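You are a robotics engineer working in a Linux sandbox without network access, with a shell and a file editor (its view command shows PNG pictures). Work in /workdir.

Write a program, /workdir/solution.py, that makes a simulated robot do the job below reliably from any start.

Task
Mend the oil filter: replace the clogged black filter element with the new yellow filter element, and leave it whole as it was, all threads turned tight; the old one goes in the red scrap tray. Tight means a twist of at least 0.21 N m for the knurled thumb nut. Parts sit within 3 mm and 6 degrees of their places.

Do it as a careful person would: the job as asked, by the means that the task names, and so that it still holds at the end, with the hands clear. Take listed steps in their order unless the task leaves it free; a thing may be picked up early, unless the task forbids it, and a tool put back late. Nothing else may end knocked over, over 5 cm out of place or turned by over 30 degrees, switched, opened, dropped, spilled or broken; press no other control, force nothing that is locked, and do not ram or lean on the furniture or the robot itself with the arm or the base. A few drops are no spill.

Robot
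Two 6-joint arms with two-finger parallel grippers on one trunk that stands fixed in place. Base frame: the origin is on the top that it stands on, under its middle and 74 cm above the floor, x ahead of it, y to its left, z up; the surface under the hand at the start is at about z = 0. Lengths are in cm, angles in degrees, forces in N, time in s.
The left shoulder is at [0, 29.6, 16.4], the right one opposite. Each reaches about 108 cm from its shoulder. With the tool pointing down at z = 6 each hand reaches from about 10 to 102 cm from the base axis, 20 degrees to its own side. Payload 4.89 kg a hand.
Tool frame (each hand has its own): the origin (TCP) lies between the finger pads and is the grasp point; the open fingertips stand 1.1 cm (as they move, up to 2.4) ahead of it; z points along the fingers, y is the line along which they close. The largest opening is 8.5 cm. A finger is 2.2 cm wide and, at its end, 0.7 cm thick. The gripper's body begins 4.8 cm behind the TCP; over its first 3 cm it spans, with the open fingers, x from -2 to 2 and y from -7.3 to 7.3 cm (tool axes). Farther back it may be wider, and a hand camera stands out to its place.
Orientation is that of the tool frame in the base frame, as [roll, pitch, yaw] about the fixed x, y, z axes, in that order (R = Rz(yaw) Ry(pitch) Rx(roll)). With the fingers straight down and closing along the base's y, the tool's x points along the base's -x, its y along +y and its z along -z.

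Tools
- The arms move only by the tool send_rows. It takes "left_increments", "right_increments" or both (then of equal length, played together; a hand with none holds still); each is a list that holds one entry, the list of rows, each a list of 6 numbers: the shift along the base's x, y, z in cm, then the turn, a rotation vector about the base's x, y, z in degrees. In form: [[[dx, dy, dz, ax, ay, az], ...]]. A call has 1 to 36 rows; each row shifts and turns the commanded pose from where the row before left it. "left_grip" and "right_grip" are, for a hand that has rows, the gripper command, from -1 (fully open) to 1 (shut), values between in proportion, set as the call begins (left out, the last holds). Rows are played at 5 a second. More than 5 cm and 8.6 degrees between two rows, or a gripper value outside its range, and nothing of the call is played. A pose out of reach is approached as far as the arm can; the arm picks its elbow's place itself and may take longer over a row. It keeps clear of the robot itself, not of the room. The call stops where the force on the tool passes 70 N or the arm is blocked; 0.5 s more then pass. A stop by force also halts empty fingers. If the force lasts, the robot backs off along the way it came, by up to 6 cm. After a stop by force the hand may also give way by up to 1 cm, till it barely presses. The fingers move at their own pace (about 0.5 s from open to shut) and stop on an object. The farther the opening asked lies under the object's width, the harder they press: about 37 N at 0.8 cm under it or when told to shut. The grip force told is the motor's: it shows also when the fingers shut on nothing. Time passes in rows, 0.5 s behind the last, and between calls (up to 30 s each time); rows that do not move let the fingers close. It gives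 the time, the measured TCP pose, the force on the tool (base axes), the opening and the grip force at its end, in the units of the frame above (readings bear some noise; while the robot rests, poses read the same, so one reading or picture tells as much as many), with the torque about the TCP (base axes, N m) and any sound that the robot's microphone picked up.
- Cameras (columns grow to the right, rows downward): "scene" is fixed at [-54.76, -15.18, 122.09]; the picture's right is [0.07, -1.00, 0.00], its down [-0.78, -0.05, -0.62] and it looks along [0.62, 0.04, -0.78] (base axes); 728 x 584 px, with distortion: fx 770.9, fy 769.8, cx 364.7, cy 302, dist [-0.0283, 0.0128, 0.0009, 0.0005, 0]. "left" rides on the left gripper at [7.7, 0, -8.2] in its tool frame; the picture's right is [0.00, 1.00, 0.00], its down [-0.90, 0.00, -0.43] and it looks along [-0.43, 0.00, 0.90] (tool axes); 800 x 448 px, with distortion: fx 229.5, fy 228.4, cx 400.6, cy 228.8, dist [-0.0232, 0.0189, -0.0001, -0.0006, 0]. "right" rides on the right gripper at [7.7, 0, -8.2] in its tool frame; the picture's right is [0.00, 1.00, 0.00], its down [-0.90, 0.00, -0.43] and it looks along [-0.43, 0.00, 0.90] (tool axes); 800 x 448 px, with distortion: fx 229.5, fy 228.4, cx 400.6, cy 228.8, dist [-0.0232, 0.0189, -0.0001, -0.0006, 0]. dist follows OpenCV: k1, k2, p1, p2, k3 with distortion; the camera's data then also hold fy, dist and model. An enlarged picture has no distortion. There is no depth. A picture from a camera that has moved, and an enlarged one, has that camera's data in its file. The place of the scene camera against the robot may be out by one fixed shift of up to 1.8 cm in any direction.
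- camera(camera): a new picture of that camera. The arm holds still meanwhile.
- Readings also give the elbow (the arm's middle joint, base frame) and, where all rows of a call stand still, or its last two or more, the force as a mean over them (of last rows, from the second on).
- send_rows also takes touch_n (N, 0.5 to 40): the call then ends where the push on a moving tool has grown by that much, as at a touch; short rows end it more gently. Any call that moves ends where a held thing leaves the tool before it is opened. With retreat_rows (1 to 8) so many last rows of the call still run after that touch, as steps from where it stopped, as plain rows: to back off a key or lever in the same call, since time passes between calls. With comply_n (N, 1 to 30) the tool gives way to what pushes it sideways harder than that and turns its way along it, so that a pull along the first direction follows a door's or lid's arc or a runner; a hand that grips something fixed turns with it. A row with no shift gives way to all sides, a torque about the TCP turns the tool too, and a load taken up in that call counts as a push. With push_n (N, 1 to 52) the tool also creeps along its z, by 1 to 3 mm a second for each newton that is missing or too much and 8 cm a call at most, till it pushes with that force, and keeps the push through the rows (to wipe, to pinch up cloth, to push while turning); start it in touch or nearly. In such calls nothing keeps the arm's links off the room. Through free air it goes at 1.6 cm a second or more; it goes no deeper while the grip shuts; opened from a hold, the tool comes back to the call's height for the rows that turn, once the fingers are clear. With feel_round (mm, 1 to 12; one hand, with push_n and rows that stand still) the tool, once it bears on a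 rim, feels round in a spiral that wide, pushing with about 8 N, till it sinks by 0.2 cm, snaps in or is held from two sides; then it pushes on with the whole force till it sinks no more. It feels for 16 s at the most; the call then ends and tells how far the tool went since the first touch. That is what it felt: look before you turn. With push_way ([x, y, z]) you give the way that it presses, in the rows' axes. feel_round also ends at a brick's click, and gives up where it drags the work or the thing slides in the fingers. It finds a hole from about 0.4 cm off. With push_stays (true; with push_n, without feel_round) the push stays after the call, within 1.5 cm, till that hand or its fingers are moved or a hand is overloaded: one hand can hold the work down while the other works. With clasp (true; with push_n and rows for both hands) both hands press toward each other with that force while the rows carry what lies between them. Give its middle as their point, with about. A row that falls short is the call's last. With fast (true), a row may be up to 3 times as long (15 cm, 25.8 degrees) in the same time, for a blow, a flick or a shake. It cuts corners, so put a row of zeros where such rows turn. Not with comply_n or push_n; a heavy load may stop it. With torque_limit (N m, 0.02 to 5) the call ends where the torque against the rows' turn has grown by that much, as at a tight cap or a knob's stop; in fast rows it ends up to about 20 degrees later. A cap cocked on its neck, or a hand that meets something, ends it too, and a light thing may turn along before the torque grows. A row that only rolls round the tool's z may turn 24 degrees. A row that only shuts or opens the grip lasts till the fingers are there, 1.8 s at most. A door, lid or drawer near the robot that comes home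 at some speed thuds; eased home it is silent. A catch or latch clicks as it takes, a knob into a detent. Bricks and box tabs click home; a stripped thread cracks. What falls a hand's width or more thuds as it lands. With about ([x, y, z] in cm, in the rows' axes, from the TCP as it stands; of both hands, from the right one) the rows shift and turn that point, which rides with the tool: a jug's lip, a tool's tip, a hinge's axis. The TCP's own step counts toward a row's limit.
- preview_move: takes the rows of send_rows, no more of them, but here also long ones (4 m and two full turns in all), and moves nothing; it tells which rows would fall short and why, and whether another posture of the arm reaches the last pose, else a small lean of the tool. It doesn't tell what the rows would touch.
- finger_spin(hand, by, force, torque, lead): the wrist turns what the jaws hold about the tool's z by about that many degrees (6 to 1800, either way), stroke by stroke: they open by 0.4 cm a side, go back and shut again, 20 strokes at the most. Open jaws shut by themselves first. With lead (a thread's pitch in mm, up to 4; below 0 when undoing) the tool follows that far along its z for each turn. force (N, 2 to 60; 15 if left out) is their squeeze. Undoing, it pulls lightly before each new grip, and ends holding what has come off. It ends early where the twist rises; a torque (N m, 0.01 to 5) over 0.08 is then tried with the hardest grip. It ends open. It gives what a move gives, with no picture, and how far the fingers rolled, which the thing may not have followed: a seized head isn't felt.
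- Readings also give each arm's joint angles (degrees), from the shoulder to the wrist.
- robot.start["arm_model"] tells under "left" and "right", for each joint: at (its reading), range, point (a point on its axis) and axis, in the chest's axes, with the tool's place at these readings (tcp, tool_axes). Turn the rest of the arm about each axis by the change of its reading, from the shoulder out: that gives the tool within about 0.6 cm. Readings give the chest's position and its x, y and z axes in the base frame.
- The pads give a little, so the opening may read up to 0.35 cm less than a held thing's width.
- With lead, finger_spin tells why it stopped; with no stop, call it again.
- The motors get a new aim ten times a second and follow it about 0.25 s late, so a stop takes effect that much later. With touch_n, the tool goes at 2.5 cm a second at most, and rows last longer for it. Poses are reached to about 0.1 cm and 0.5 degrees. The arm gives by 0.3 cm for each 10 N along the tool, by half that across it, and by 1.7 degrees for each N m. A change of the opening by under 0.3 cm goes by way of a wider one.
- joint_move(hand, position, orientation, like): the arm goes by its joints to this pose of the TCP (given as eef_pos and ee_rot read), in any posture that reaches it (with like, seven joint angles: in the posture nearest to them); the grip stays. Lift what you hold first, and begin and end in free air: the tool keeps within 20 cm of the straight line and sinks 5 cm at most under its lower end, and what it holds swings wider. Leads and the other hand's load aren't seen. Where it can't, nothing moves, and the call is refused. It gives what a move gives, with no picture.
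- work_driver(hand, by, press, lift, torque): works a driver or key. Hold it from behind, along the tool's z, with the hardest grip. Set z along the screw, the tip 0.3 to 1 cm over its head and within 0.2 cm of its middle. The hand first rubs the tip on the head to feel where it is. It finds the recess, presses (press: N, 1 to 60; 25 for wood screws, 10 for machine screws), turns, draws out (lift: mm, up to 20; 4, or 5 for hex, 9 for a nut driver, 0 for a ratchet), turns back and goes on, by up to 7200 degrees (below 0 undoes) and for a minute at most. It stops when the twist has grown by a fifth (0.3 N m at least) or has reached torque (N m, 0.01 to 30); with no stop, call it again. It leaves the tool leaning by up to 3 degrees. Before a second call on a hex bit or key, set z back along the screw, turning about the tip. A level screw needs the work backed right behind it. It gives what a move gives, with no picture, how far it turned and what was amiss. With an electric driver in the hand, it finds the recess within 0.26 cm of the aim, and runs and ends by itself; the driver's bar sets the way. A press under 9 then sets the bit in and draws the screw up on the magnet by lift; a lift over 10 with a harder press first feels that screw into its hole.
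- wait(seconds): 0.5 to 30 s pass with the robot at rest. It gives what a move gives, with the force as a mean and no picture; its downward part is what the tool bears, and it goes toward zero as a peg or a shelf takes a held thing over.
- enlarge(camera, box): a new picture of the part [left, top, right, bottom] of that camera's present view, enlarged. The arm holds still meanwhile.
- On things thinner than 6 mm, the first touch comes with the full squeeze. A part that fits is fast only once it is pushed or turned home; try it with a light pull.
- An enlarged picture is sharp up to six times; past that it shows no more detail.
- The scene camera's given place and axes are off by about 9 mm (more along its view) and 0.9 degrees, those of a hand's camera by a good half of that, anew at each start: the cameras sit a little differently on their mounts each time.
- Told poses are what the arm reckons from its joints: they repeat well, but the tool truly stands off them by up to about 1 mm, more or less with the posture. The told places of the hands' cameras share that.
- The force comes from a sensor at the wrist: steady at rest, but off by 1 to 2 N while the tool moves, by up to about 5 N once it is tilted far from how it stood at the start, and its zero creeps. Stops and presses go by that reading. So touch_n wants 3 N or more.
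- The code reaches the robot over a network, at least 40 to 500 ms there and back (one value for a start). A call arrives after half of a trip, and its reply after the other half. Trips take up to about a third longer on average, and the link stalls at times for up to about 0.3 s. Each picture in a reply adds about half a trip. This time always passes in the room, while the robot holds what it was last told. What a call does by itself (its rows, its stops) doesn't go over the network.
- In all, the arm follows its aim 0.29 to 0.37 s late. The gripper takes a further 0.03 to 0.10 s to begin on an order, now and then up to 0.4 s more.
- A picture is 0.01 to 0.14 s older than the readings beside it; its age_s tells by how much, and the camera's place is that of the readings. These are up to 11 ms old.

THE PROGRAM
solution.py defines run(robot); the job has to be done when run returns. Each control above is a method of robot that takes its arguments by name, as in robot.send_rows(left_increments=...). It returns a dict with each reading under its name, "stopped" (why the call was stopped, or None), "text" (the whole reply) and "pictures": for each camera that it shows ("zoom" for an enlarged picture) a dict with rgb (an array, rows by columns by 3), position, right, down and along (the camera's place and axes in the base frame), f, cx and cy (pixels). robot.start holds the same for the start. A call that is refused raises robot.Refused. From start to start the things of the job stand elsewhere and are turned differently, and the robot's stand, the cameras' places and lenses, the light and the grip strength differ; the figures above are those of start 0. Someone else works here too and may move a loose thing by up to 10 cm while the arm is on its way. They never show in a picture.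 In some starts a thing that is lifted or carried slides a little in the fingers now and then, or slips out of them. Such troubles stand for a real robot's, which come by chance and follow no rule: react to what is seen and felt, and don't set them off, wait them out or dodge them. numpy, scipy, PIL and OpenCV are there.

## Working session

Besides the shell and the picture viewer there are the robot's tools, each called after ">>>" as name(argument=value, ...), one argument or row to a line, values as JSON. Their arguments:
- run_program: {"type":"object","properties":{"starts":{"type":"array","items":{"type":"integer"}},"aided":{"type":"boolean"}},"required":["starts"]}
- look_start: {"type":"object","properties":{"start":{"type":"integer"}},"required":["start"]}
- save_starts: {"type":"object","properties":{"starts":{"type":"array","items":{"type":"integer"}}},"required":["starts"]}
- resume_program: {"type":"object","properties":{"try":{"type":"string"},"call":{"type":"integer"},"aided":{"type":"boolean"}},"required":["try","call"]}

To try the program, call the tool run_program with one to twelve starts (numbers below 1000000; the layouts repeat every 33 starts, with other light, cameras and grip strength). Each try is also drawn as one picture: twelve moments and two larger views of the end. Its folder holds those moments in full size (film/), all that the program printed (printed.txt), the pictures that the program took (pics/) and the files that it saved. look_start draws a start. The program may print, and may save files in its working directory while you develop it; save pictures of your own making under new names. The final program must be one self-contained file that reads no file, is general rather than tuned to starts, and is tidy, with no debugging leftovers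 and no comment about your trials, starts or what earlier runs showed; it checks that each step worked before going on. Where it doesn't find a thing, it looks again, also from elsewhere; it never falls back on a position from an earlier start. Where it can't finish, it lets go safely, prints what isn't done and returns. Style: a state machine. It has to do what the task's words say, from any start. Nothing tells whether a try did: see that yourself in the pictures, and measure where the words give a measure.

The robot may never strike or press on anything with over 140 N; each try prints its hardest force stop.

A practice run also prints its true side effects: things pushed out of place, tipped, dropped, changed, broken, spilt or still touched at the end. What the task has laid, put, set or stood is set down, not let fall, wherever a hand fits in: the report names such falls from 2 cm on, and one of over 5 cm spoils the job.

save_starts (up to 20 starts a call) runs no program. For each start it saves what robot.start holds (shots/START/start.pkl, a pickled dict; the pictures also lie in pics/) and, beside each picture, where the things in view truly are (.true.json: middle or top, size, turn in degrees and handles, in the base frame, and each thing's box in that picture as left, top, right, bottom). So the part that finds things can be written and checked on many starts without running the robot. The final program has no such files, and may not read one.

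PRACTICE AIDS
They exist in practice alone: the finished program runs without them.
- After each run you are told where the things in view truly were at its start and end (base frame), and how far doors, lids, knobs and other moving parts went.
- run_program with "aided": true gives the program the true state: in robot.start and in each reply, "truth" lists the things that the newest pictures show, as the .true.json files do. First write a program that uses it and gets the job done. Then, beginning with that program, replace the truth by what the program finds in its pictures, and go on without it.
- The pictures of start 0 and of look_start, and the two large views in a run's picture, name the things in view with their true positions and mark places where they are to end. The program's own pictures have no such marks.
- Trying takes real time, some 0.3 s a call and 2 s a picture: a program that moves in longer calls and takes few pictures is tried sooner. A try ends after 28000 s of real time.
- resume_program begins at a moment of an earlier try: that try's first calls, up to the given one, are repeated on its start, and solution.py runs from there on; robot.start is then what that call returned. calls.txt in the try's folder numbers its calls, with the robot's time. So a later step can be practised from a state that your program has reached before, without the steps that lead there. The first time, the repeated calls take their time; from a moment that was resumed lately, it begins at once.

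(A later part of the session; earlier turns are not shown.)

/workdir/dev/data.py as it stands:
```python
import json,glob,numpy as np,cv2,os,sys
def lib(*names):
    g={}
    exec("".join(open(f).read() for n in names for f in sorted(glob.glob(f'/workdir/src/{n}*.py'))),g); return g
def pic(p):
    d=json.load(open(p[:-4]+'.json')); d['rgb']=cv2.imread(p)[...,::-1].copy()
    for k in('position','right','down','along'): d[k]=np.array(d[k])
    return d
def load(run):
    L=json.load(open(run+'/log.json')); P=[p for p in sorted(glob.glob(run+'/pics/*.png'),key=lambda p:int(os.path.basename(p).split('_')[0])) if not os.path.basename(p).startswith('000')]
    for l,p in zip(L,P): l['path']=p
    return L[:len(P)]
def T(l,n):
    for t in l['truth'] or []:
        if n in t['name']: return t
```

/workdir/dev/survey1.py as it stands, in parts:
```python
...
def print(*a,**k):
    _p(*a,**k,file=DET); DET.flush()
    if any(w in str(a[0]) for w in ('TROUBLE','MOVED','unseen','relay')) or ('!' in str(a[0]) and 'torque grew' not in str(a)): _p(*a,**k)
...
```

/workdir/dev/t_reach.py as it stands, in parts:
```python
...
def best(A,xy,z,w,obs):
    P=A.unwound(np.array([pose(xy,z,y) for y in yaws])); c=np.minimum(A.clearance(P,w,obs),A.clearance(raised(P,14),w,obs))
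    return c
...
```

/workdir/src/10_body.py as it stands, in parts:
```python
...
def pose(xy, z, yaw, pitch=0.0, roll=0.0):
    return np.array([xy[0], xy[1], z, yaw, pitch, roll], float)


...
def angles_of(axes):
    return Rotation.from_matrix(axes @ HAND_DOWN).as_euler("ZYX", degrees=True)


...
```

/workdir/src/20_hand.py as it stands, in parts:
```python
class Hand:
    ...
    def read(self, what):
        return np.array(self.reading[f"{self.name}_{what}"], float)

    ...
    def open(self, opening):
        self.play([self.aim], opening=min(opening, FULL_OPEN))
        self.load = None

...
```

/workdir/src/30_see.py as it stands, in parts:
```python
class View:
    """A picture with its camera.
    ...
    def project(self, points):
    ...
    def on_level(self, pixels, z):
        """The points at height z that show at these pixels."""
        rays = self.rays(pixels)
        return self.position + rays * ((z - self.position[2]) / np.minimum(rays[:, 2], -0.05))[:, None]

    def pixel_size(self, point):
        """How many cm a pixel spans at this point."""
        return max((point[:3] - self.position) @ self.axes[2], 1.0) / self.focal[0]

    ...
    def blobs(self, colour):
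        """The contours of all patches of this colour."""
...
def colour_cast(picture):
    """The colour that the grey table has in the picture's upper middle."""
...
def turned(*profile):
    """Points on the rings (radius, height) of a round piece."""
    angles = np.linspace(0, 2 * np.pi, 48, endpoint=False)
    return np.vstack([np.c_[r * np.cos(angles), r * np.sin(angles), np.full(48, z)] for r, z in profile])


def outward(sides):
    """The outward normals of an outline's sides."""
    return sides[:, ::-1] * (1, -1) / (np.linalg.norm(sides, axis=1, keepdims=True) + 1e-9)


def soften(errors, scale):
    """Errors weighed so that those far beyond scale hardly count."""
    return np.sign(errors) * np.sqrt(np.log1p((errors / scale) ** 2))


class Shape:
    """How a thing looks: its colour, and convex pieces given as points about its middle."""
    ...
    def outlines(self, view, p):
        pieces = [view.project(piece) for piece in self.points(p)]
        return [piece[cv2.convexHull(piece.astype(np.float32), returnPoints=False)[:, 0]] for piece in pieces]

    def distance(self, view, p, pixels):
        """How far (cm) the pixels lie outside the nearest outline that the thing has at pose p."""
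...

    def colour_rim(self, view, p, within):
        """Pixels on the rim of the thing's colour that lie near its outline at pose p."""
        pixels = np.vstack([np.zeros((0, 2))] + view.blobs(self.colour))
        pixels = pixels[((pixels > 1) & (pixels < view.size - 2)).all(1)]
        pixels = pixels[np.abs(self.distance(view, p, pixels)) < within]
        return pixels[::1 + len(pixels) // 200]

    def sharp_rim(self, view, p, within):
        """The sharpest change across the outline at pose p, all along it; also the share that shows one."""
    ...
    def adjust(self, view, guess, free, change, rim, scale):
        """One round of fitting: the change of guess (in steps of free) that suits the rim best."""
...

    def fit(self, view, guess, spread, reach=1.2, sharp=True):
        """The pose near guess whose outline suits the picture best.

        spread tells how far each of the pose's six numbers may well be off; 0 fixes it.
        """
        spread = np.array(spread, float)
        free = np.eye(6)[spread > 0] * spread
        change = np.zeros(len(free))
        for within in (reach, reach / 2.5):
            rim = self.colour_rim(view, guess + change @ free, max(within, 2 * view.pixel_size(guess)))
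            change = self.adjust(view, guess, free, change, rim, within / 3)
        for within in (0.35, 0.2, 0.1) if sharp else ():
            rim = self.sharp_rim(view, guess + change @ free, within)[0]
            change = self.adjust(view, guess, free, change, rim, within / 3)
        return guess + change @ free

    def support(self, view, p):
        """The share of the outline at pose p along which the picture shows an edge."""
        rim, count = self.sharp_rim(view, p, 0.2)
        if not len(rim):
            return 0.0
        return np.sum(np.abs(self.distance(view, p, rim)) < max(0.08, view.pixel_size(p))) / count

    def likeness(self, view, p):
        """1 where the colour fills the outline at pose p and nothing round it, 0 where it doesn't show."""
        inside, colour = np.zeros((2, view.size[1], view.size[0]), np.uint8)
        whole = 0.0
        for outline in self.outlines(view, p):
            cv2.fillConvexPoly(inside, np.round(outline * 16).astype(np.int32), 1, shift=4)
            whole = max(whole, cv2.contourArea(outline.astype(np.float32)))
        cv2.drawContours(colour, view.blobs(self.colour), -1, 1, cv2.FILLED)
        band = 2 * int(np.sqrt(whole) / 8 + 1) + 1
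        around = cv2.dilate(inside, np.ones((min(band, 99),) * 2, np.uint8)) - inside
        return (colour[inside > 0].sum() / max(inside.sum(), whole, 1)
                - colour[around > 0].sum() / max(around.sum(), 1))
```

View /workdir/dev/a.png

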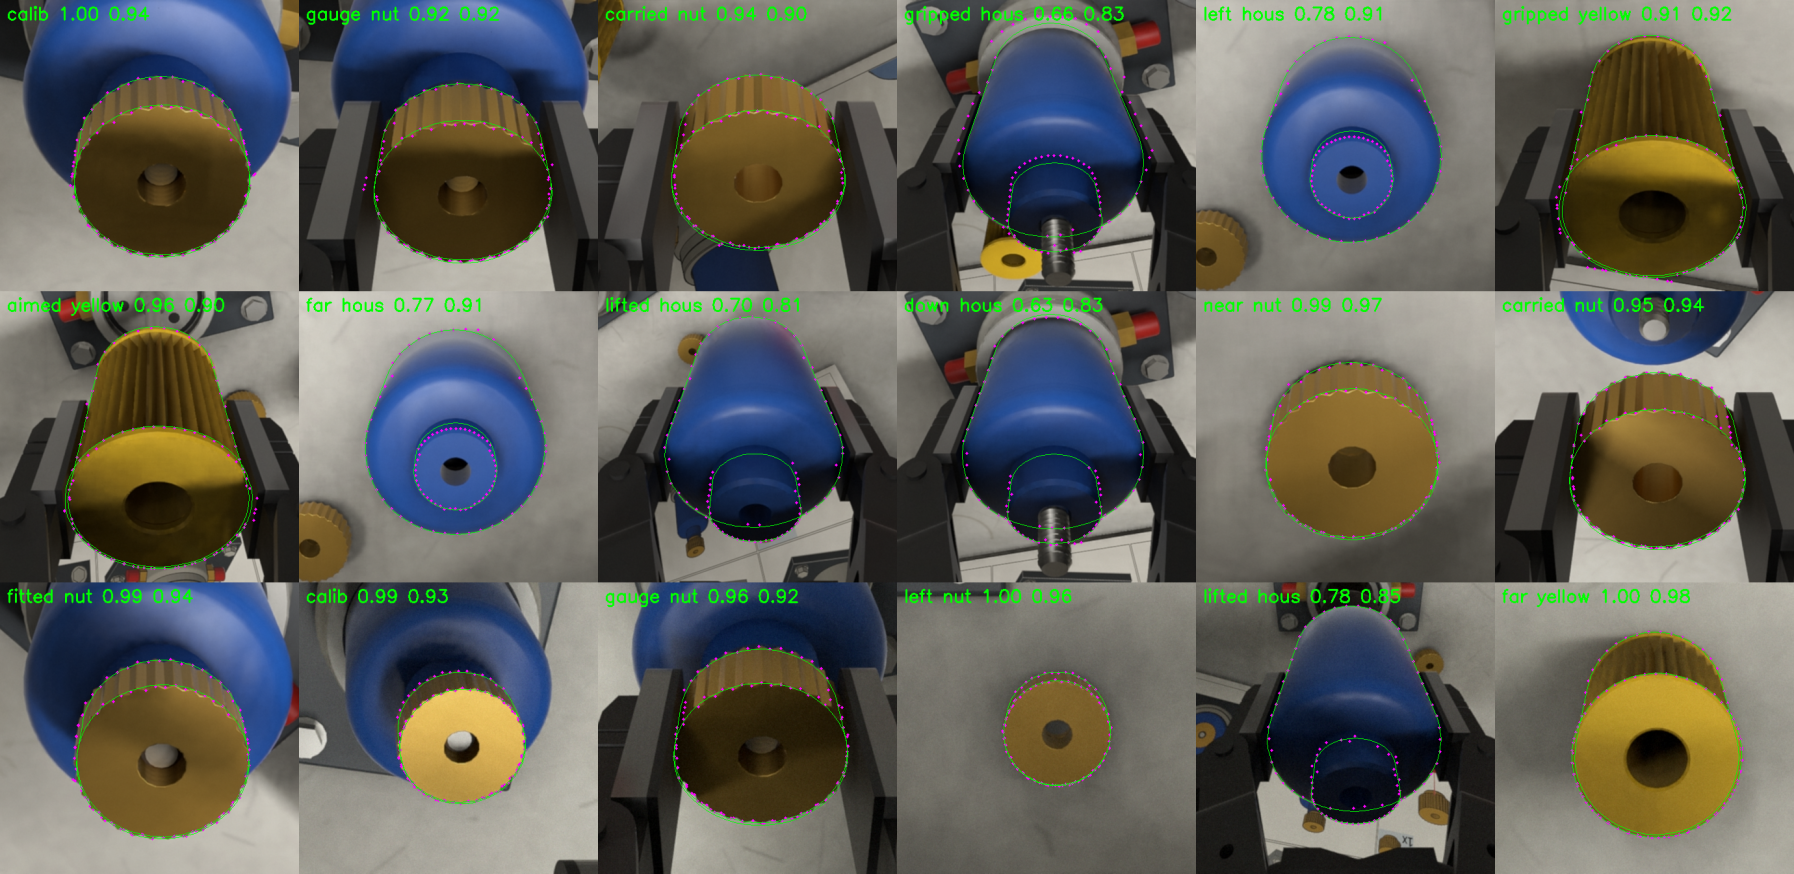

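```bash
cd /workdir && python3 - <<'E'
s=open('src/30_see.py').read()
i=s.index("    def fit(self"); j=s.index("    def support")
s=s[:i]+'''    def fit(self, view, guess, spread, reach=1.2, sharp=True):
        """The pose near guess whose outline suits the picture best.

        spread tells how far each of the pose's six numbers may well be off; 0 fixes it.
        """
        spread = np.array(spread, float)
        free = np.eye(6)[spread > 0] * spread
        change = np.zeros(len(free))
        for within in (reach, reach / 2.5):
            rim = self.colour_rim(view, guess + change @ free, max(within, 2 * view.pixel_size(guess)))
            change = self.adjust(view, guess, free, change, rim, within / 3)
        if not sharp:
            return guess + change @ free
        fits = []
        for change in (change, 0 * change):
            for within in (0.4, 0.25, 0.12, 0.1):
                rim = self.sharp_rim(view, guess + change @ free, within)[0]
                change = self.adjust(view, guess, free, change, rim, within / 3)
            fits.append(guess + change @ free)
        return max(fits, key=lambda p: self.support(view, p) + self.likeness(view, p))

'''+s[j:]
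s+='''

SHOULDER = [(1.91 + np.cos(angle), 1.89 + np.sin(angle)) for angle in np.radians([0, 15, 30, 45, 60, 90])]
NUT_SHAPE = Shape("yellow", turned((1.56, -0.33), (1.56, 0.85)), turned((1.56, 0.85)))
HOUSING_SHAPE = Shape("blue", turned((2.91, -3.87), *SHOULDER), turned((1.22, 2.85), (1.22, 3.88)),
                      turned((1.22, 3.84)))
ELEMENT_PIECES = turned((2.18, -2.9), (2.18, 2.9)), turned((2.19, 2.75), (2.19, 2.9))
TRAY_SHAPE = Shape("red", np.array([[x, y, z] for x in (-6.5, 6.5) for y in (-7.5, 7.5) for z in (-1.4, 1.4)]))


def calibrate(shape, views, p, sway):
    """The camera's mount, and the place of a thing that stood still near pose p in all these views.

    sway tells how far the thing may be from p sideways.
    """
    fits = [shape.fit(view, p, (1, 1, 0.6, 0, 0, 0)) for view in views]
    rims = [shape.sharp_rim(view, fit, 0.12)[0] for view, fit in zip(views, fits)]
    spread = np.array([0.5, 0.5, 0.5, 0.6, 0.6, 0.6, sway, sway])

    def outcome(change):
        mount, shift = np.split(change * spread, [6])
        return mount, p + np.r_[shift, 0, 0, 0, 0], [View(view.picture, mount, view.white) for view in views]

    def errors(change, scale):
        _, place, corrected = outcome(change - 9)
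        return np.concatenate([0.25 * soften(shape.distance(view, place, rim), scale)
                               for view, rim in zip(corrected, rims)] + [change - 9])

    change = np.full(8, 9.0)
    for scale in (0.5, 0.15, 0.04):
        change = least_squares(errors, change, args=(scale,), diff_step=1e-4, ftol=1e-5, max_nfev=20).x
    mount, place, corrected = outcome(change - 9)
    return mount, place, np.median([shape.support(view, place) for view in corrected])
'''
open('src/30_see.py','w').write(s)
E
cat > dev/eval1.py <<'E'
from data import *
globals().update(lib('10','30'))
import time,re
np.set_printoptions(precision=2,suppress=True,linewidth=170)
S=dict(nut=NUT_SHAPE,hous=HOUSING_SHAPE,yellow=Shape('yellow',*ELEMENT_PIECES),black=Shape('black',*ELEMENT_PIECES))
E={}; rng=np.random.default_rng(0)
for run in ['012_start17','012_start23','013_start2','013_start11','013_start14','012_start2','013_start9']:
    L=load('../runs/'+run); w=colour_cast(pic(L[1]['path']))
    C=[l for l in L if l['tag'] in('calib','gauge nut')]
    if len(C)<6: continue
    p=np.r_[T(C[0],'nut')['centre'][:2]+rng.normal(0,.03,2),12.85,0,0,0]; t=time.time()
    m,pl,q=calibrate(NUT_SHAPE,[View(pic(l['path']),np.zeros(6),w) for l in C],p,.04)
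    m2,pl2,q2=calibrate(NUT_SHAPE,[View(pic(l['path']),np.zeros(6),w) for l in C[:4]],p+[.5,-.4,0,0,0,0],1)
    print(run,m,round(q,2),'| no gauge',m2,pl2[:2]-T(C[0],'nut')['centre'][:2],round(q2,2),round(time.time()-t,1))
    for l in L:
        if l['kind']!='enlarge' or l['cam']!='right' or l in C: continue
        k,n=l['tag'].split(); t=T(l,n)
        if not t: continue
        v=View(pic(l['path']),m,w); p=np.r_[t['centre'],0,0,0]; t0=time.time()
        if k in('far','near','left','fitted'):
            f=S[n].fit(v,p+np.r_[rng.normal(0,.3,2),0,0,0,0],(1,1,0,0,0,0)); k='free '+k
        else:
            R=Rotation.from_euler('xyz',l['read']['right_ee_rot'],degrees=True).as_matrix(); p[3:]=angles_of(R)
            f=S[n].fit(v,p+np.r_[rng.normal(0,.1,2),rng.normal(0,.2),0,rng.normal(0,2),0],(.4,.4,.6,0,6,1)); k='held' if k!='gripped' else k
        a=np.radians(p[3]); d=f[:3]-p[:3]
        E.setdefault((n,k),[]).append(np.r_[d[0]*np.cos(a)+d[1]*np.sin(a),-d[0]*np.sin(a)+d[1]*np.cos(a),d[2],f[4:],S[n].support(v,f),S[n].likeness(v,f),time.time()-t0])
for k in sorted(E):
    e=np.array(E[k]); print(f'{k[0]:7}{k[1]:12}{len(e):3}','mean',e[:,:5].mean(0),'max',abs(e[:,:5]).max(0),'min',e[:,5:7].min(0),e[:,7].mean().round(2))
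E
cd dev; time python3 eval1.py
```

```text
012_start17 [-0.23 -0.02  0.34 -0.12 -0.15 -0.18] 0.98 | no gauge [-0.24 -0.02  0.38 -0.11 -0.17 -0.18] [ 0.09 -0.01] 0.99 1.8
012_start23 [ 0.16 -0.21 -0.73  0.27 -0.23 -0.44] 0.99 | no gauge [ 0.15 -0.19 -0.69  0.22 -0.25 -0.36] [-0.   -0.08] 1.0 1.7
013_start2 [-0.54  0.21 -0.56  0.09 -0.03  0.78] 0.96 | no gauge [-0.59  0.21 -0.55  0.11 -0.18  0.66] [-0.08  0.  ] 0.99 1.9
013_start11 [-0.27  0.25  0.07 -0.52  0.06 -0.04] 0.99 | no gauge [-0.29  0.26  0.1  -0.55  0.   -0.14] [0.1  0.01] 1.0 1.6
013_start14 [-0.15 -0.82 -0.1   0.23 -0.17 -0.28] 0.99 | no gauge [-0.19 -0.82 -0.09  0.26 -0.26 -0.08] [-0.02 -0.1 ] 1.0 1.8
012_start2 [-0.49  0.21 -0.55  0.1   0.07  0.35] 0.97 | no gauge [-0.51  0.22 -0.55  0.06  0.01  0.29] [-0.08  0.02] 0.99 1.7
013_start9 [-0.26  0.24  0.92  0.16  0.28  0.36] 0.98 | no gauge [-0.27  0.23  0.95  0.21  0.24  0.24] [0.02 0.03] 1.0 1.5
black  free far      6 mean [-0.01 -0.    0.    0.    0.  ] max [0.13 0.1  0.   0.   0.  ] min [0.94 0.53] 0.1
black  free left     6 mean [-0.03 -0.02  0.    0.    0.  ] max [0.2  0.14 0.   0.   0.  ] min [0.94 0.75] 0.08
black  gripped       6 mean [-0.37 -0.03  0.28 -2.72  0.2 ] max [ 1.89  0.07  1.54 15.84  1.47] min [0.58 0.39] 0.17
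black  held         12 mean [ 0.03 -0.   -0.06 -1.01 -0.03] max [0.1  0.13 0.13 1.55 0.31] min [0.88 0.43] 0.16
hous   free far     12 mean [-0.02 -0.01  0.    0.    0.  ] max [0.37 0.12 0.   0.   0.  ] min [0.43 0.71] 0.12
hous   free fitted   5 mean [ 0.12 -0.09  0.    0.    0.  ] max [0.43 0.46 0.   0.   0.  ] min [0.29 0.78] 0.12
hous   free left     6 mean [ 0.05 -0.02  0.    0.    0.  ] max [0.18 0.15 0.   0.   0.  ] min [0.57 0.89] 0.12
hous   free near     5 mean [ 0.09 -0.07  0.    0.    0.  ] max [0.45 0.26 0.   0.   0.  ] min [0.34 0.87] 0.13
hous   gripped      12 mean [-0.08 -0.04  0.1  -1.01 -0.02] max [0.38 0.11 0.24 2.56 0.29] min [0.73 0.66] 0.24
hous   held         33 mean [-0.08 -0.04  0.12 -2.07  0.01] max [ 0.44  0.12  0.58 15.18  0.73] min [0.62 0.7 ] 0.24
nut    free far      5 mean [ 0.06 -0.04  0.    0.    0.  ] max [0.19 0.09 0.   0.   0.  ] min [0.94 0.95] 0.08
nut    free fitted   5 mean [ 0.03 -0.    0.    0.    0.  ] max [0.12 0.05 0.   0.   0.  ] min [0.97 0.92] 0.08
nut    free left     7 mean [ 0.05 -0.01  0.    0.    0.  ] max [0.19 0.09 0.   0.   0.  ] min [0.96 0.95] 0.07
nut    free near     5 mean [ 0.01 -0.06  0.    0.    0.  ] max [0.1  0.21 0.   0.   0.  ] min [0.38 0.17] 0.08
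nut    gripped       5 mean [ 0.08 -0.02 -0.08 -0.18  0.12] max [0.17 0.07 0.12 0.91 1.03] min [0.94 0.92] 0.12
nut    held         34 mean [ 0.03  0.   -0.02  0.23  0.01] max [0.14 0.11 0.11 1.04 1.09] min [0.89 0.83] 0.12
yellow free far      6 mean [ 0.03 -0.03  0.    0.    0.  ] max [0.13 0.14 0.   0.   0.  ] min [0.99 0.98] 0.07
yellow free fitted   5 mean [0.03 0.01 0.   0.   0.  ] max [0.14 0.08 0.   0.   0.  ] min [0.97 0.93] 0.09
yellow free near     6 mean [0.   0.38 0.   0.   0.  ] max [0.1  2.36 0.   0.   0.  ] min [0.94 0.98] 0.08
yellow gripped       5 mean [ 0.04 -0.04 -0.05 -0.92 -0.04] max [0.22 0.1  0.07 2.09 0.2 ] min [0.85 0.88] 0.15
yellow held         20 mean [ 0.04 -0.03 -0.06 -0.69  0.05] max [0.13 0.14 0.14 1.03 1.02] min [0.76 0.84] 0.15
real	0m45.458s
user	0m45.375s
sys	0m0.997s
```

```bash
cd /workdir && python3 - <<'E'
s=open('src/30_see.py').read()
i=s.index("    def colour_rim(self"); j=s.index("    def likeness")
s=s[:i]+'''    def adjust(self, view, p, free, rim, scale):
        """The pose near p, reached by steps of free, whose outline runs along the rim's pixels."""
        if len(rim) < 10:
            return p
        scale = max(scale, 0.6 * view.pixel_size(p))

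        def errors(steps):
            return np.r_[soften(self.distance(view, p + (steps - 9) @ free, rim), scale), steps - 9]

        steps = least_squares(errors, np.full(len(free), 9.0), diff_step=2e-4, xtol=1e-4, ftol=1e-4, max_nfev=15).x
        return p + (steps - 9) @ free

    def rough_fit(self, view, p, spread, reach=1.5):
        """The pose near p whose outline runs round the thing's colour."""
        pixels = np.vstack([np.zeros((0, 2))] + view.blobs(self.colour))
        pixels = pixels[((pixels > 1) & (pixels < view.size - 2)).all(1)]
        for within in (reach, reach / 2, reach / 4):
            rim = pixels[np.abs(self.distance(view, p, pixels)) < max(within, 2 * view.pixel_size(p))]
            p = self.adjust(view, p, freedom(p, spread), rim[::1 + len(rim) // 150], within / 3)
        return p

    def crossings(self, view, p, within):
        """Short lines of pixels across the outline at pose p, and how sharply the picture changes on them."""
        reach = np.ceil(max(within / view.pixel_size(p), 3.0))
        lines = []
        for outline in self.outlines(view, p):
            closed = np.vstack([outline, outline[:1]])
            length = np.r_[0, np.cumsum(np.linalg.norm(np.diff(closed, axis=0), axis=1))]
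            marks = np.arange(0, length[-1], max(0.16 / view.pixel_size(p), 1.0))
            rim = np.stack([np.interp(marks, length, closed[:, axis]) for axis in (0, 1)], 1)
            normals = outward(np.roll(rim, -1, 0) - np.roll(rim, 1, 0))
            lines.append(rim[:, None] + np.arange(-reach, reach + 1)[:, None] * normals[:, None])
        lines = np.vstack(lines)
        shades = cv2.remap(view.shades(), lines.astype(np.float32), None, cv2.INTER_LINEAR,
                           borderMode=cv2.BORDER_REPLICATE)
        change = np.linalg.norm(np.gradient(shades, axis=1), axis=2) / (1.3 + 0.015 * shades.max(2))
        return lines, np.where(change == ndimage.maximum_filter1d(change, 3, 1), change, 0)

    def sharp_rim(self, view, p, within):
        """The edge pixels close to the outline at pose p, and the share of the outline that has one."""
        lines, change = self.crossings(view, p, within)
        best = (change * np.hanning(change.shape[1])).argmax(1)
        rows = np.arange(len(lines))
        sharp = (change[rows, best] > 1) & (best > 0)
        return lines[rows, best][sharp], sharp.mean()

    def fine_fit(self, view, p, spread):
        """The pose near p whose outline runs along the most edges of the picture."""
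        free = freedom(p, spread)
        draws = np.random.default_rng(0).normal(size=(4000, len(free)))
        for width, blur in ((1.0, 0.07), (0.5, 0.05), (0.2, 0.03)):
            lines, change = self.crossings(view, p, 1.2 * width)
            pixel, middle = view.pixel_size(p), change.shape[1] // 2
            merit = ndimage.maximum_filter1d(change ** 2 / (4 + change ** 2), int(2 * blur / pixel) | 1, 1)
            merit = ndimage.gaussian_filter1d(merit, blur / pixel, 1)
            merit[:, [0, -1]] = 0
            rim = lines[:, middle]
            shifts = np.array([self.distance(view, p, rim) - self.distance(view, p + 0.01 * step, rim)
                               for step in free]) / (0.01 * pixel)
            columns = np.clip(np.round(width * draws @ shifts).astype(int) + middle, 0, 2 * middle)
            scores = merit[np.arange(len(rim)), columns].mean(1) - 0.004 * ((width * draws) ** 2).sum(1)
            p = p + width * draws[scores.argmax()] @ free
        for _ in range(2):
            p = self.adjust(view, p, free / 3, self.sharp_rim(view, p, 0.12)[0], 0.04)
        return p

    def support(self, view, p):
        """The share of the outline at pose p along which the picture shows an edge."""
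        return self.sharp_rim(view, p, 0.08)[1]

'''+s[j:]
s=s.replace('''def soften(''','''def freedom(p, spread):
    """Steps by which pose p may well be off; spread gives them along its own axes, 0 for none."""
    steps = np.diag(np.array(spread, float))[np.array(spread) > 0]
    steps[:, :3] = Rotation.from_euler("z", p[3], degrees=True).apply(steps[:, :3])
    return steps


def soften(''')
s=s.replace("    fits = [shape.fit(view, p, (1, 1, 0.6, 0, 0, 0)) for view in views]\n","""    loose = np.array([1, 1, 1, 0, 0, 0])
    fits = [shape.fine_fit(view, shape.rough_fit(view, p, loose), 0.3 * loose) for view in views]
""")
open('src/30_see.py','w').write(s)
s=open('dev/eval1.py').read()
s=s.replace("S[n].fit(v,p+np.r_[rng.normal(0,.3,2),0,0,0,0],(1,1,0,0,0,0))","S[n].fine_fit(v,p+np.r_[rng.normal(0,.3,2),0,0,0,0],(.5,.5,0,0,0,0))")
s=s.replace("S[n].fit(v,p+np.r_[rng.normal(0,.1,2),rng.normal(0,.2),0,rng.normal(0,2),0],(.4,.4,.6,0,6,1))","S[n].fine_fit(v,p+np.r_[rng.normal(0,.07,2),rng.normal(0,.25),0,rng.normal(0,3),0],(.25,.1,.4,0,4,.7))")
s=s.replace("    p=np.r_[T(C[0],'nut')['centre'][:2]+rng.normal(0,.03,2),12.85,0,0,0]; t=time.time()","""    A=[Rotation.from_euler('xyz',l['read']['right_ee_rot'],degrees=True).as_matrix()[:2,1] for l in C[4:]]
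    st=np.linalg.solve(A,[a@l['read']['right_eef_pos'][:2] for a,l in zip(A,C[4:])]); bias=np.r_[st-T(C[0],'nut')['centre'][:2],0,0,0,0]; print('gauge',bias[:2],end=' ')
    p=np.r_[st,12.85,0,0,0]; t=time.time()""")
s=s.replace("p=np.r_[t['centre'],0,0,0]; t0","p=np.r_[t['centre'],0,0,0]+bias; t0")
s=s.replace("        E.setdefault","        if np.abs(d).max()>.25 or abs(f[4])>3: print('    BAD',l['path'],l['tag'],d,f[4:],round(S[n].support(v,f),2),round(S[n].support(v,p),2))\n        E.setdefault")
open('dev/eval1.py','w').write(s)
E
cd dev; time python3 eval1.py
```

```text
gauge [ 0.   -0.01] 012_start17 [-0.24 -0.02  0.33 -0.12 -0.16 -0.19] 0.99 | no gauge [-0.22 -0.02  0.36 -0.11 -0.12 -0.13] [ 0.1  -0.01] 1.0 1.3
    BAD ../runs/012_start17/pics/129_zoom.png gripped hous [-0.09 -0.01  0.18] [-4.01  0.45] 0.82 0.59
    BAD ../runs/012_start17/pics/177_zoom.png carried yellow [ 0.25 -0.05 -0.13] [-1.94  0.49] 0.97 0.92
gauge [0.01 0.  ] 012_start23 [ 0.17 -0.2  -0.73  0.27 -0.21 -0.46] 1.0 | no gauge [ 0.15 -0.18 -0.69  0.22 -0.25 -0.31] [-0.   -0.08] 1.0 1.4
    BAD ../runs/012_start23/pics/219_zoom.png near nut [0.12 0.43 0.  ] [0. 0.] 0.35 0.27
gauge [-0.03  0.03] 013_start2 [-0.51  0.21 -0.57  0.12  0.02  0.57] 1.0 | no gauge [-0.57  0.21 -0.56  0.11 -0.13  0.54] [-0.08  0.01] 1.0 1.4
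gauge [0.03 0.01] 013_start11 [-0.27  0.25  0.07 -0.51  0.05 -0.03] 1.0 | no gauge [-0.29  0.27  0.1  -0.55  0.01 -0.09] [0.1  0.01] 1.0 1.3
gauge [-0.05 -0.  ] 013_start14 [-0.14 -0.84 -0.13  0.27 -0.14 -0.28] 0.99 | no gauge [-0.16 -0.83 -0.11  0.25 -0.19 -0.05] [-0.02 -0.1 ] 1.0 1.3
gauge [-0.04  0.03] 012_start2 [-0.47  0.19 -0.56  0.14  0.1   0.21] 1.0 | no gauge [-0.51  0.24 -0.53  0.   -0.03  0.1 ] [-0.08  0.01] 1.0 1.5
gauge [ 0.03 -0.  ] 013_start9 [-0.26  0.24  0.91  0.16  0.28  0.36] 0.99 | no gauge [-0.27  0.23  0.95  0.2   0.23  0.22] [0.02 0.03] 1.0 1.2
    BAD ../runs/013_start9/pics/129_zoom.png near yellow [-0.26  0.97  0.  ] [0. 0.] 0.17 0.08
black  free far      6 mean [-0.01 -0.01  0.    0.    0.  ] max [0.1  0.11 0.   0.   0.  ] min [0.91 0.53] 0.07
black  free left     6 mean [-0.03 -0.02  0.    0.    0.  ] max [0.17 0.14 0.   0.   0.  ] min [0.97 0.75] 0.06
black  gripped       6 mean [ 0.05 -0.02 -0.06 -0.93  0.01] max [0.08 0.04 0.12 1.18 0.17] min [0.83 0.38] 0.08
black  held         12 mean [ 0.05 -0.   -0.08 -0.96 -0.05] max [0.18 0.14 0.16 1.63 0.35] min [0.93 0.43] 0.08
hous   free far     12 mean [ 0.05 -0.03  0.    0.    0.  ] max [0.18 0.12 0.   0.   0.  ] min [0.69 0.89] 0.07
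hous   free fitted   5 mean [ 0.06 -0.01  0.    0.    0.  ] max [0.12 0.06 0.   0.   0.  ] min [0.65 0.9 ] 0.07
hous   free left     6 mean [ 0.05 -0.02  0.    0.    0.  ] max [0.14 0.11 0.   0.   0.  ] min [0.67 0.89] 0.07
hous   free near     5 mean [ 0.03 -0.03  0.    0.    0.  ] max [0.13 0.08 0.   0.   0.  ] min [0.58 0.89] 0.07
hous   gripped      12 mean [-0.07 -0.04  0.09 -1.78  0.05] max [0.22 0.11 0.18 4.01 0.45] min [0.66 0.67] 0.1
hous   held         33 mean [-0.06 -0.04  0.07 -1.14 -0.04] max [0.17 0.11 0.17 2.76 0.54] min [0.67 0.7 ] 0.1
nut    free far      5 mean [ 0.07 -0.04  0.    0.    0.  ] max [0.19 0.1  0.   0.   0.  ] min [0.97 0.95] 0.05
nut    free fitted   5 mean [ 0.03 -0.01  0.    0.    0.  ] max [0.11 0.06 0.   0.   0.  ] min [0.97 0.92] 0.07
nut    free left     7 mean [ 0.05 -0.01  0.    0.    0.  ] max [0.18 0.1  0.   0.   0.  ] min [0.98 0.95] 0.05
nut    free near     5 mean [0.04 0.06 0.   0.   0.  ] max [0.12 0.43 0.   0.   0.  ] min [0.35 0.03] 0.05
nut    gripped       5 mean [ 0.04 -0.03 -0.03  0.15 -0.27] max [0.11 0.07 0.08 1.08 0.74] min [0.98 0.93] 0.06
nut    held         34 mean [ 0.03  0.01 -0.02  0.31  0.05] max [0.14 0.12 0.13 1.31 1.12] min [0.96 0.83] 0.06
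yellow free far      6 mean [ 0.03 -0.04  0.    0.    0.  ] max [0.12 0.15 0.   0.   0.  ] min [1.   0.98] 0.06
yellow free fitted   5 mean [0.03 0.01 0.   0.   0.  ] max [0.14 0.06 0.   0.   0.  ] min [0.98 0.93] 0.06
yellow free near     6 mean [-0.05  0.14  0.    0.    0.  ] max [0.26 0.97 0.   0.   0.  ] min [0.17 0.14] 0.06
yellow gripped       5 mean [ 0.12 -0.04 -0.1  -1.53 -0.15] max [0.23 0.1  0.18 2.25 0.2 ] min [0.92 0.84] 0.08
yellow held         20 mean [ 0.09 -0.03 -0.09 -0.98  0.04] max [0.26 0.13 0.24 2.3  0.86] min [0.77 0.84] 0.08
real	0m28.425s
user	0m50.014s
sys	0m1.032s
```

```bash
cd /workdir/dev && cat > eval2.py <<'E'
from data import *
globals().update(lib('10','30'))
np.set_printoptions(precision=3,suppress=True,linewidth=170)
O=[]
for run in ['012_start17','012_start23','013_start2','013_start11','013_start14','013_start9']:
    L=load('../runs/'+run); w=colour_cast(pic(L[1]['path']))
    C=[l for l in L if l['tag'] in('calib','gauge nut')]
    A=[Rotation.from_euler('xyz',l['read']['right_ee_rot'],degrees=True).as_matrix()[:2,1] for l in C[4:]]
    st=np.linalg.solve(A,[a@l['read']['right_eef_pos'][:2] for a,l in zip(A,C[4:])]); bias=np.r_[st-T(C[0],'nut')['centre'][:2],0,0,0,0]
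    m,pl,q=calibrate(NUT_SHAPE,[View(pic(l['path']),np.zeros(6),w) for l in C],np.r_[st,12.85,0,0,0],.04)
    for l in L:
        if l['kind']!='enlarge' or l['cam']!='right' or l in C: continue
        k,n=l['tag'].split(); t=T(l,n)
        if not t or k in('far','near','left','fitted') or n in('black','nut'): continue
        p=np.r_[t['centre'],0,0,0]+bias
        p[3]=angles_of(Rotation.from_euler('xyz',l['read']['right_ee_rot'],degrees=True).as_matrix())[0]
        O.append((n,View(pic(l['path']),m,w),p,k))
def ev(n,S,H,ks=None):
    E=[]
    for nn,v,p,k in O:
        if nn!=n or k=='gripped': continue
        f=S.fine_fit(v,p,(.25,.1,.4,0,4,.7)); a=np.radians(p[3]); d=f[:3]-p[:3]; x=d[0]*np.cos(a)+d[1]*np.sin(a)
        E.append([x,d[2],f[4],x-H*np.radians(f[4])])
    E=np.array(E); return E.mean(0),E.std(0)
for r,rf,rc,zc in((2.18,2.18,2.19,2.75),(2.16,2.16,2.17,2.75),(2.15,2.15,2.19,2.75),(2.15,2.2,2.17,2.75),(2.17,2.2,2.17,2.8),(2.17,2.12,2.17,2.7)):
    print('el',r,rf,rc,zc,*ev('yellow',Shape('yellow',turned((rf,-2.9),(r,2.9)),turned((rc,zc),(rc,2.9))),2.9))
for r,zf,zs,rn,zn,top in((2.91,-3.87,1.89,1.22,3.88,1),(2.93,-3.87,1.89,1.22,3.88,1),(2.93,-3.8,1.89,1.23,3.88,1),(2.91,-3.87,1.89,1.24,3.9,1),(2.91,-3.87,1.89,1.22,3.88,0),(2.92,-3.9,1.95,1.24,3.9,0)):
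    P=[turned((r,zf),*[(r-1+np.cos(a),zs+np.sin(a)) for a in np.radians([0,15,30,45,60,90])]),turned((rn,2.85),(rn,zn))]+[turned((rn,zn-.04))]*top
    print('ho',r,zf,zs,rn,zn,top,*ev('hous',Shape('blue',*P),3.9))
E
time python3 eval2.py
```

```text
el 2.18 2.18 2.19 2.75 [ 0.082 -0.083 -0.842  0.125] [0.072 0.073 0.732 0.093]
el 2.16 2.16 2.17 2.75 [ 0.016 -0.024 -0.631  0.048] [0.047 0.058 0.657 0.057]
el 2.15 2.15 2.19 2.75 [ 0.001 -0.026 -0.436  0.023] [0.039 0.047 0.215 0.039]
el 2.15 2.2 2.17 2.75 [ 0.05  -0.041 -1.181  0.109] [0.053 0.039 0.422 0.067]
el 2.17 2.2 2.17 2.8 [ 0.067 -0.057 -1.637  0.15 ] [0.076 0.055 0.68  0.095]
el 2.17 2.12 2.17 2.7 [-0.015 -0.009 -0.116 -0.009] [0.05  0.053 0.503 0.059]
ho 2.91 -3.87 1.89 1.22 3.88 1 [-0.064  0.075 -1.372  0.029] [0.072 0.063 1.212 0.075]
ho 2.93 -3.87 1.89 1.22 3.88 1 [ 0.004  0.027 -0.744  0.055] [0.067 0.048 1.093 0.078]
ho 2.93 -3.8 1.89 1.23 3.88 1 [-0.023  0.032 -0.666  0.023] [0.101 0.05  1.107 0.103]
ho 2.91 -3.87 1.89 1.24 3.9 1 [-0.066  0.047 -1.535  0.039] [0.059 0.04  0.48  0.069]
ho 2.91 -3.87 1.89 1.22 3.88 0 [-0.084  0.077 -1.734  0.034] [0.086 0.059 1.097 0.08 ]
ho 2.92 -3.9 1.95 1.24 3.9 0 [-0.028 -0.006 -1.55   0.077] [0.061 0.047 0.837 0.077]
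real	0m25.750s
user	0m46.530s
sys	0m1.579s
```

```bash
cd /workdir/dev && python3 - <<'E'
s=open('eval2.py').read()
s=s.replace("((2.18,2.18,2.19,2.75),(2.16,2.16,2.17,2.75),(2.15,2.15,2.19,2.75),(2.15,2.2,2.17,2.75),(2.17,2.2,2.17,2.8),(2.17,2.12,2.17,2.7))","((2.15,2.13,2.19,2.75),(2.14,2.13,2.18,2.73))")
s=s.replace("((2.91,-3.87,1.89,1.22,3.88,1),(2.93,-3.87,1.89,1.22,3.88,1),(2.93,-3.8,1.89,1.23,3.88,1),(2.91,-3.87,1.89,1.24,3.9,1),(2.91,-3.87,1.89,1.22,3.88,0),(2.92,-3.9,1.95,1.24,3.9,0))",
"((2.93,-3.87,1.89,1.24,3.9,1),(2.93,-3.8,1.89,1.25,3.9,1),(2.93,-3.8,1.82,1.24,3.9,1),(2.92,-3.75,1.89,1.25,3.9,1),(2.94,-3.75,1.89,1.24,3.9,1),(2.93,-3.7,1.85,1.25,3.9,1),(2.93,-3.8,1.95,1.25,3.9,1))")
open('eval2.py','w').write(s)
E
python3 eval2.py
```

```text
el 2.15 2.13 2.19 2.75 [-0.021 -0.01  -0.289 -0.006] [0.054 0.046 0.34  0.064]
el 2.14 2.13 2.18 2.73 [-0.034  0.009 -0.263 -0.021] [0.039 0.044 0.193 0.039]
ho 2.93 -3.87 1.89 1.24 3.9 1 [-0.022  0.016 -1.417  0.074] [0.061 0.045 0.67  0.072]
ho 2.93 -3.8 1.89 1.25 3.9 1 [-0.036  0.014 -1.21   0.046] [0.071 0.044 0.621 0.084]
ho 2.93 -3.8 1.82 1.24 3.9 1 [-0.111  0.103 -2.243  0.042] [0.085 0.051 0.571 0.083]
ho 2.92 -3.75 1.89 1.25 3.9 1 [-0.063  0.03  -1.223  0.02 ] [0.063 0.04  0.498 0.073]
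ho 2.94 -3.75 1.89 1.24 3.9 1 [-0.027  0.014 -1.127  0.05 ] [0.089 0.051 1.055 0.081]
ho 2.93 -3.7 1.85 1.25 3.9 1 [-0.095  0.064 -1.5    0.007] [0.093 0.045 0.557 0.094]
ho 2.93 -3.8 1.95 1.25 3.9 1 [-0.002 -0.025 -0.754  0.049] [0.061 0.043 0.767 0.074]
```

```bash
cd /workdir && python3 - <<'E'
s=open('src/30_see.py').read()
s=s.replace("(1.91 + np.cos(angle), 1.89 + np.sin(angle))","(1.92 + np.cos(angle), 1.96 + np.sin(angle))")
s=s.replace("turned((2.91, -3.87), *SHOULDER), turned((1.22, 2.85), (1.22, 3.88)),\n                      turned((1.22, 3.84)))","turned((2.92, -3.78), *SHOULDER), turned((1.25, 2.85), (1.25, 3.9)),\n                      turned((1.25, 3.86)))")
s=s.replace("turned((2.18, -2.9), (2.18, 2.9)), turned((2.19, 2.75), (2.19, 2.9))","turned((2.14, -2.9), (2.15, 2.9)), turned((2.19, 2.74), (2.19, 2.9))")
s=s.replace('''

SHOULDER = [''','''
    def sightings(self, views, rests):
        """Poses at which the thing seems to show in the views, the likeliest first, each with its score.

        rests are the ways in which it may lie, as (height of its middle, yaw, pitch, spread of the yaw).
        """
        found = []
        for view in views:
            for blob in view.blobs(self.colour):
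                for z, yaw, pitch, turn in rests:
                    p = pose(view.on_level((blob.min(0) + blob.max(0)) / 2, z)[0], z, yaw, pitch)
                    area = max(cv2.contourArea(o.astype(np.float32)) for o in self.outlines(view, p))
                    if np.hypot(*p[:2]) > 75 or not 0.3 < cv2.contourArea(blob) / area < 1.8:
                        continue
                    p = self.rough_fit(view, p, (2, 2, 0, turn, 0, 0))
                    scores = sorted(self.likeness(other, p) for other in views)
                    found.append((np.mean(scores[len(views) // 2:]), p))
        return sorted(found, key=lambda sighting: -sighting[0])


SHOULDER = [''')
s+='''

def marks_in_space(first, second):
    """Where the marks lie that show in two views taken side by side."""
    greys = [cv2.cvtColor(view.picture["rgb"], cv2.COLOR_RGB2GRAY) for view in (first, second)]
    corners = cv2.goodFeaturesToTrack(cv2.GaussianBlur(greys[0], (0, 0), 1), 900, 0.004, 5)
    if corners is None:
        return np.zeros((0, 3))
    there = cv2.calcOpticalFlowPyrLK(*greys, corners, None, winSize=(13, 13), maxLevel=4)[0]
    back = cv2.calcOpticalFlowPyrLK(*greys[::-1], there, None, winSize=(13, 13), maxLevel=4)[0]
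    rays, others = first.rays(corners), second.rays(there)
    normals = np.cross(rays, others)
    depths = (np.cross(second.position - first.position, others) * normals).sum(1) / ((normals ** 2).sum(1) + 1e-9)
    points = first.position + depths[:, None] * rays
    miss = np.linalg.norm(second.project(points) - there[:, 0], axis=1)
    return points[(np.linalg.norm(back - corners, axis=2)[:, 0] < 0.5) & (miss < 1.5) & (depths > 10) & (depths < 80)]
'''
s=s.replace("\n\n\n    def sightings","\n\n    def sightings")
open('src/30_see.py','w').write(s)
E
cat > dev/eval3.py <<'E'
from data import *
globals().update(lib('10','30'))
import time
np.set_printoptions(precision=1,suppress=True,linewidth=170)
EL=Shape('yellow',*ELEMENT_PIECES); tiles=[]
for run in sorted(glob.glob('../runs/01[45]_*')):
    L=load(run); w=colour_cast(pic(L[2]['path'])); V=[View(pic(l['path']),np.zeros(6),w) for l in L]
    tr=lambda n:[T(l,n) for l in L if T(l,n)][0]
    t0=time.time(); out=[]
    for n,S,rests in(('hous',HOUSING_SHAPE,[(8.1,0,0,0)]),('yellow',EL,[(2.9,0,0,0)]),('tray',TRAY_SHAPE,[(1.4,y,0,25) for y in(0,45,90,135)])):
        F=S.sightings(V,rests); t=tr(n); c=np.array(t.get('top',t.get('centre')))[:2]
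        wrong=max([s for s,p in F if np.linalg.norm(p[:2]-c)>3]+[0])
        out.append(f"{n} {F[0][0]:.2f} {F[0][1][:2]-c} {wrong:.2f}"+(f" {(F[0][1][3]-t['yaw']+90)%180-90:.0f}" if n=='tray' else ''))
    print(run[-3:],' | '.join(out),round(time.time()-t0,1))
    P=np.vstack([marks_in_space(V[k],V[k+1]) for k in(0,2,4)])
    I=np.full((360,300,3),255,np.uint8); f=lambda x,y:(int(150-3*y),int(300-3*x))
    for p in P:
        if p[2]>1.5: cv2.circle(I,f(*p[:2]),1,(0,int(min(p[2]*9,255)),255-int(min(p[2]*9,255))) if p[2]<28 else (255,0,0),-1)
    t=tr('leaflet'); a=np.radians(t['yaw']); R=np.array([[np.cos(a),-np.sin(a)],[np.sin(a),np.cos(a)]])
    cv2.polylines(I,[np.array([f(*(t['centre'][:2]+R@np.array(q))) for q in((21,9.65),(21,-9.65),(-21,-9.65),(-21,9.65))])],True,(0,0,0))
    for n,r in(('hous',2.9),('yellow',2.2)): cv2.circle(I,f(*tr(n)['centre'][:2]),int(3*r),(0,0,0))
    cv2.putText(I,run[-3:],(3,15),0,.5,(0,0,0)); I[-1]=0; I[:,-1]=0; tiles.append(I[30:])
cv2.imwrite('a.png',np.vstack([np.hstack(tiles[k:k+6]) for k in range(0,18,6)]))
E
cd dev; rm -f a.png; time python3 eval3.py
```

```text
100 hous 0.66 [ 1.  -0.7] 0.35 | yellow 0.90 [ 0.8 -0.8] 0.40 | tray 0.92 [ 0.7 -1.2] 0.00 0 1.4
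101 hous 0.76 [-0.5 -0.1] 0.27 | yellow 0.66 [-0.5 -0.5] 0.31 | tray 0.75 [-0.5  0.1] 0.44 1 1.4
102 hous 0.77 [0.3 0.4] 0.31 | yellow 0.69 [0.3 0.8] 0.30 | tray 0.83 [0.8 0. ] 0.00 -0 1.6
103 hous 0.47 [0.5 0.1] 0.27 | yellow 0.64 [ 0.4 -0.1] 0.30 | tray 0.77 [0.8 0.2] 0.55 -1 1.3
104 hous 0.70 [-1.1 -0. ] 0.33 | yellow 0.86 [-1.  -0.6] 0.36 | tray 0.95 [-0.7  0.4] 0.00 0 1.6
105 hous 0.54 [0.1 0.1] 0.00 | yellow 0.88 [-0.2  0.1] 0.33 | tray 0.92 [ 0.1 -0.4] 0.00 -0 1.4
106 hous 0.80 [-1.2 -0.4] 0.31 | yellow 0.96 [-1.2 -0.6] 0.37 | tray 0.70 [-0.9 -0.9] 0.29 -0 1.4
107 hous 0.58 [-0.3 -0.7] 0.33 | yellow 0.94 [-0.1 -0.7] 0.35 | tray 0.95 [-0.1 -0.8] 0.00 0 1.6
108 hous 0.76 [0.1 0.5] 0.31 | yellow 0.93 [0.1 0.2] 0.36 | tray 0.93 [ 0.2 -0. ] 0.00 -0 1.7
109 hous 0.54 [ 0.  -0.4] 0.11 | yellow 0.90 [0.2 0. ] 0.32 | tray 0.89 [ 0.5 -0.4] 0.00 -1 1.4
110 hous 0.78 [ 0.3 -0.1] 0.35 | yellow 0.94 [ 0.4 -0.1] 0.37 | tray 0.90 [ 0.5 -0.1] 0.00 0 1.7
t99 hous 0.65 [0.2 0.7] 0.33 | yellow 0.90 [-0.2  0.8] 0.37 | tray 0.67 [0.2 0.5] 0.00 -5 1.2
111 hous 0.45 [ 0.1 -0. ] 0.29 | yellow 0.64 [ 0.  -0.1] 0.29 | tray 0.87 [ 0.1 -0.2] 0.55 0 1.1
112 hous 0.54 [ 0.1 -0. ] 0.32 | yellow 0.88 [-0.2 -0.2] 0.33 | tray 0.90 [ 0.1 -0.3] 0.00 -0 1.5
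113 hous 0.79 [-0.   0.8] 0.29 | yellow 0.96 [0.1 0.5] 0.38 | tray 0.65 [-0.  1.] 0.00 -0 1.2
116 hous 0.46 [0.6 0.1] 0.23 | yellow 0.56 [ 0.7 -0. ] 0.34 | tray 0.86 [0.7 0.6] 0.00 0 1.3
119 hous 0.66 [0.3 0.3] 0.31 | yellow 0.61 [0.6 0.4] 0.33 | tray 0.69 [0.1 0.4] 0.49 1 1.4
120 hous 0.74 [-0.8 -0.1] 0.25 | yellow 0.93 [-0.9 -0.3] 0.35 | tray 0.81 [-0.7 -0. ] 0.00 -0 1.5
122 hous 0.69 [-0.1  0.7] 0.33 | yellow 0.74 [0.  0.8] 0.38 | tray 0.65 [-0.   0.4] 0.00 1 1.4
124 hous 0.60 [0.2 1. ] 0.36 | yellow 0.96 [0.3 1. ] 0.37 | tray 0.95 [0.4 1.3] 0.00 -0 1.7Traceback (most recent call last):
  File "/workdir/dev/eval3.py", line 19, in <module>
    t=tr('leaflet'); a=np.radians(t['yaw']); R=np.array([[np.cos(a),-np.sin(a)],[np.sin(a),np.cos(a)]])
  File "/workdir/dev/eval3.py", line 8, in <lambda>
    tr=lambda n:[T(l,n) for l in L if T(l,n)][0]
                ~~~~~~~~~~~~~~~~~~~~~~~~~~~~~^^^
IndexError: list index out of range

real	0m31.962s
user	0m31.491s
sys	0m0.396s
```

View /workdir/dev/a.png

```text
The path /workdir/dev/a.png does not exist. Please provide a valid path.
```

```bash
cd /workdir/dev && sed -i "s/    t=tr('leaflet'); a=/    t=([T(l,'leaflet') for l in L if T(l,'leaflet')]+[dict(centre=[0,0],yaw=0)])[0]; a=/; s/    print(run\[-3:\]/    if 0: print(run[-3:]/" eval3.py && python3 eval3.py
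```

```text
(no output)
```

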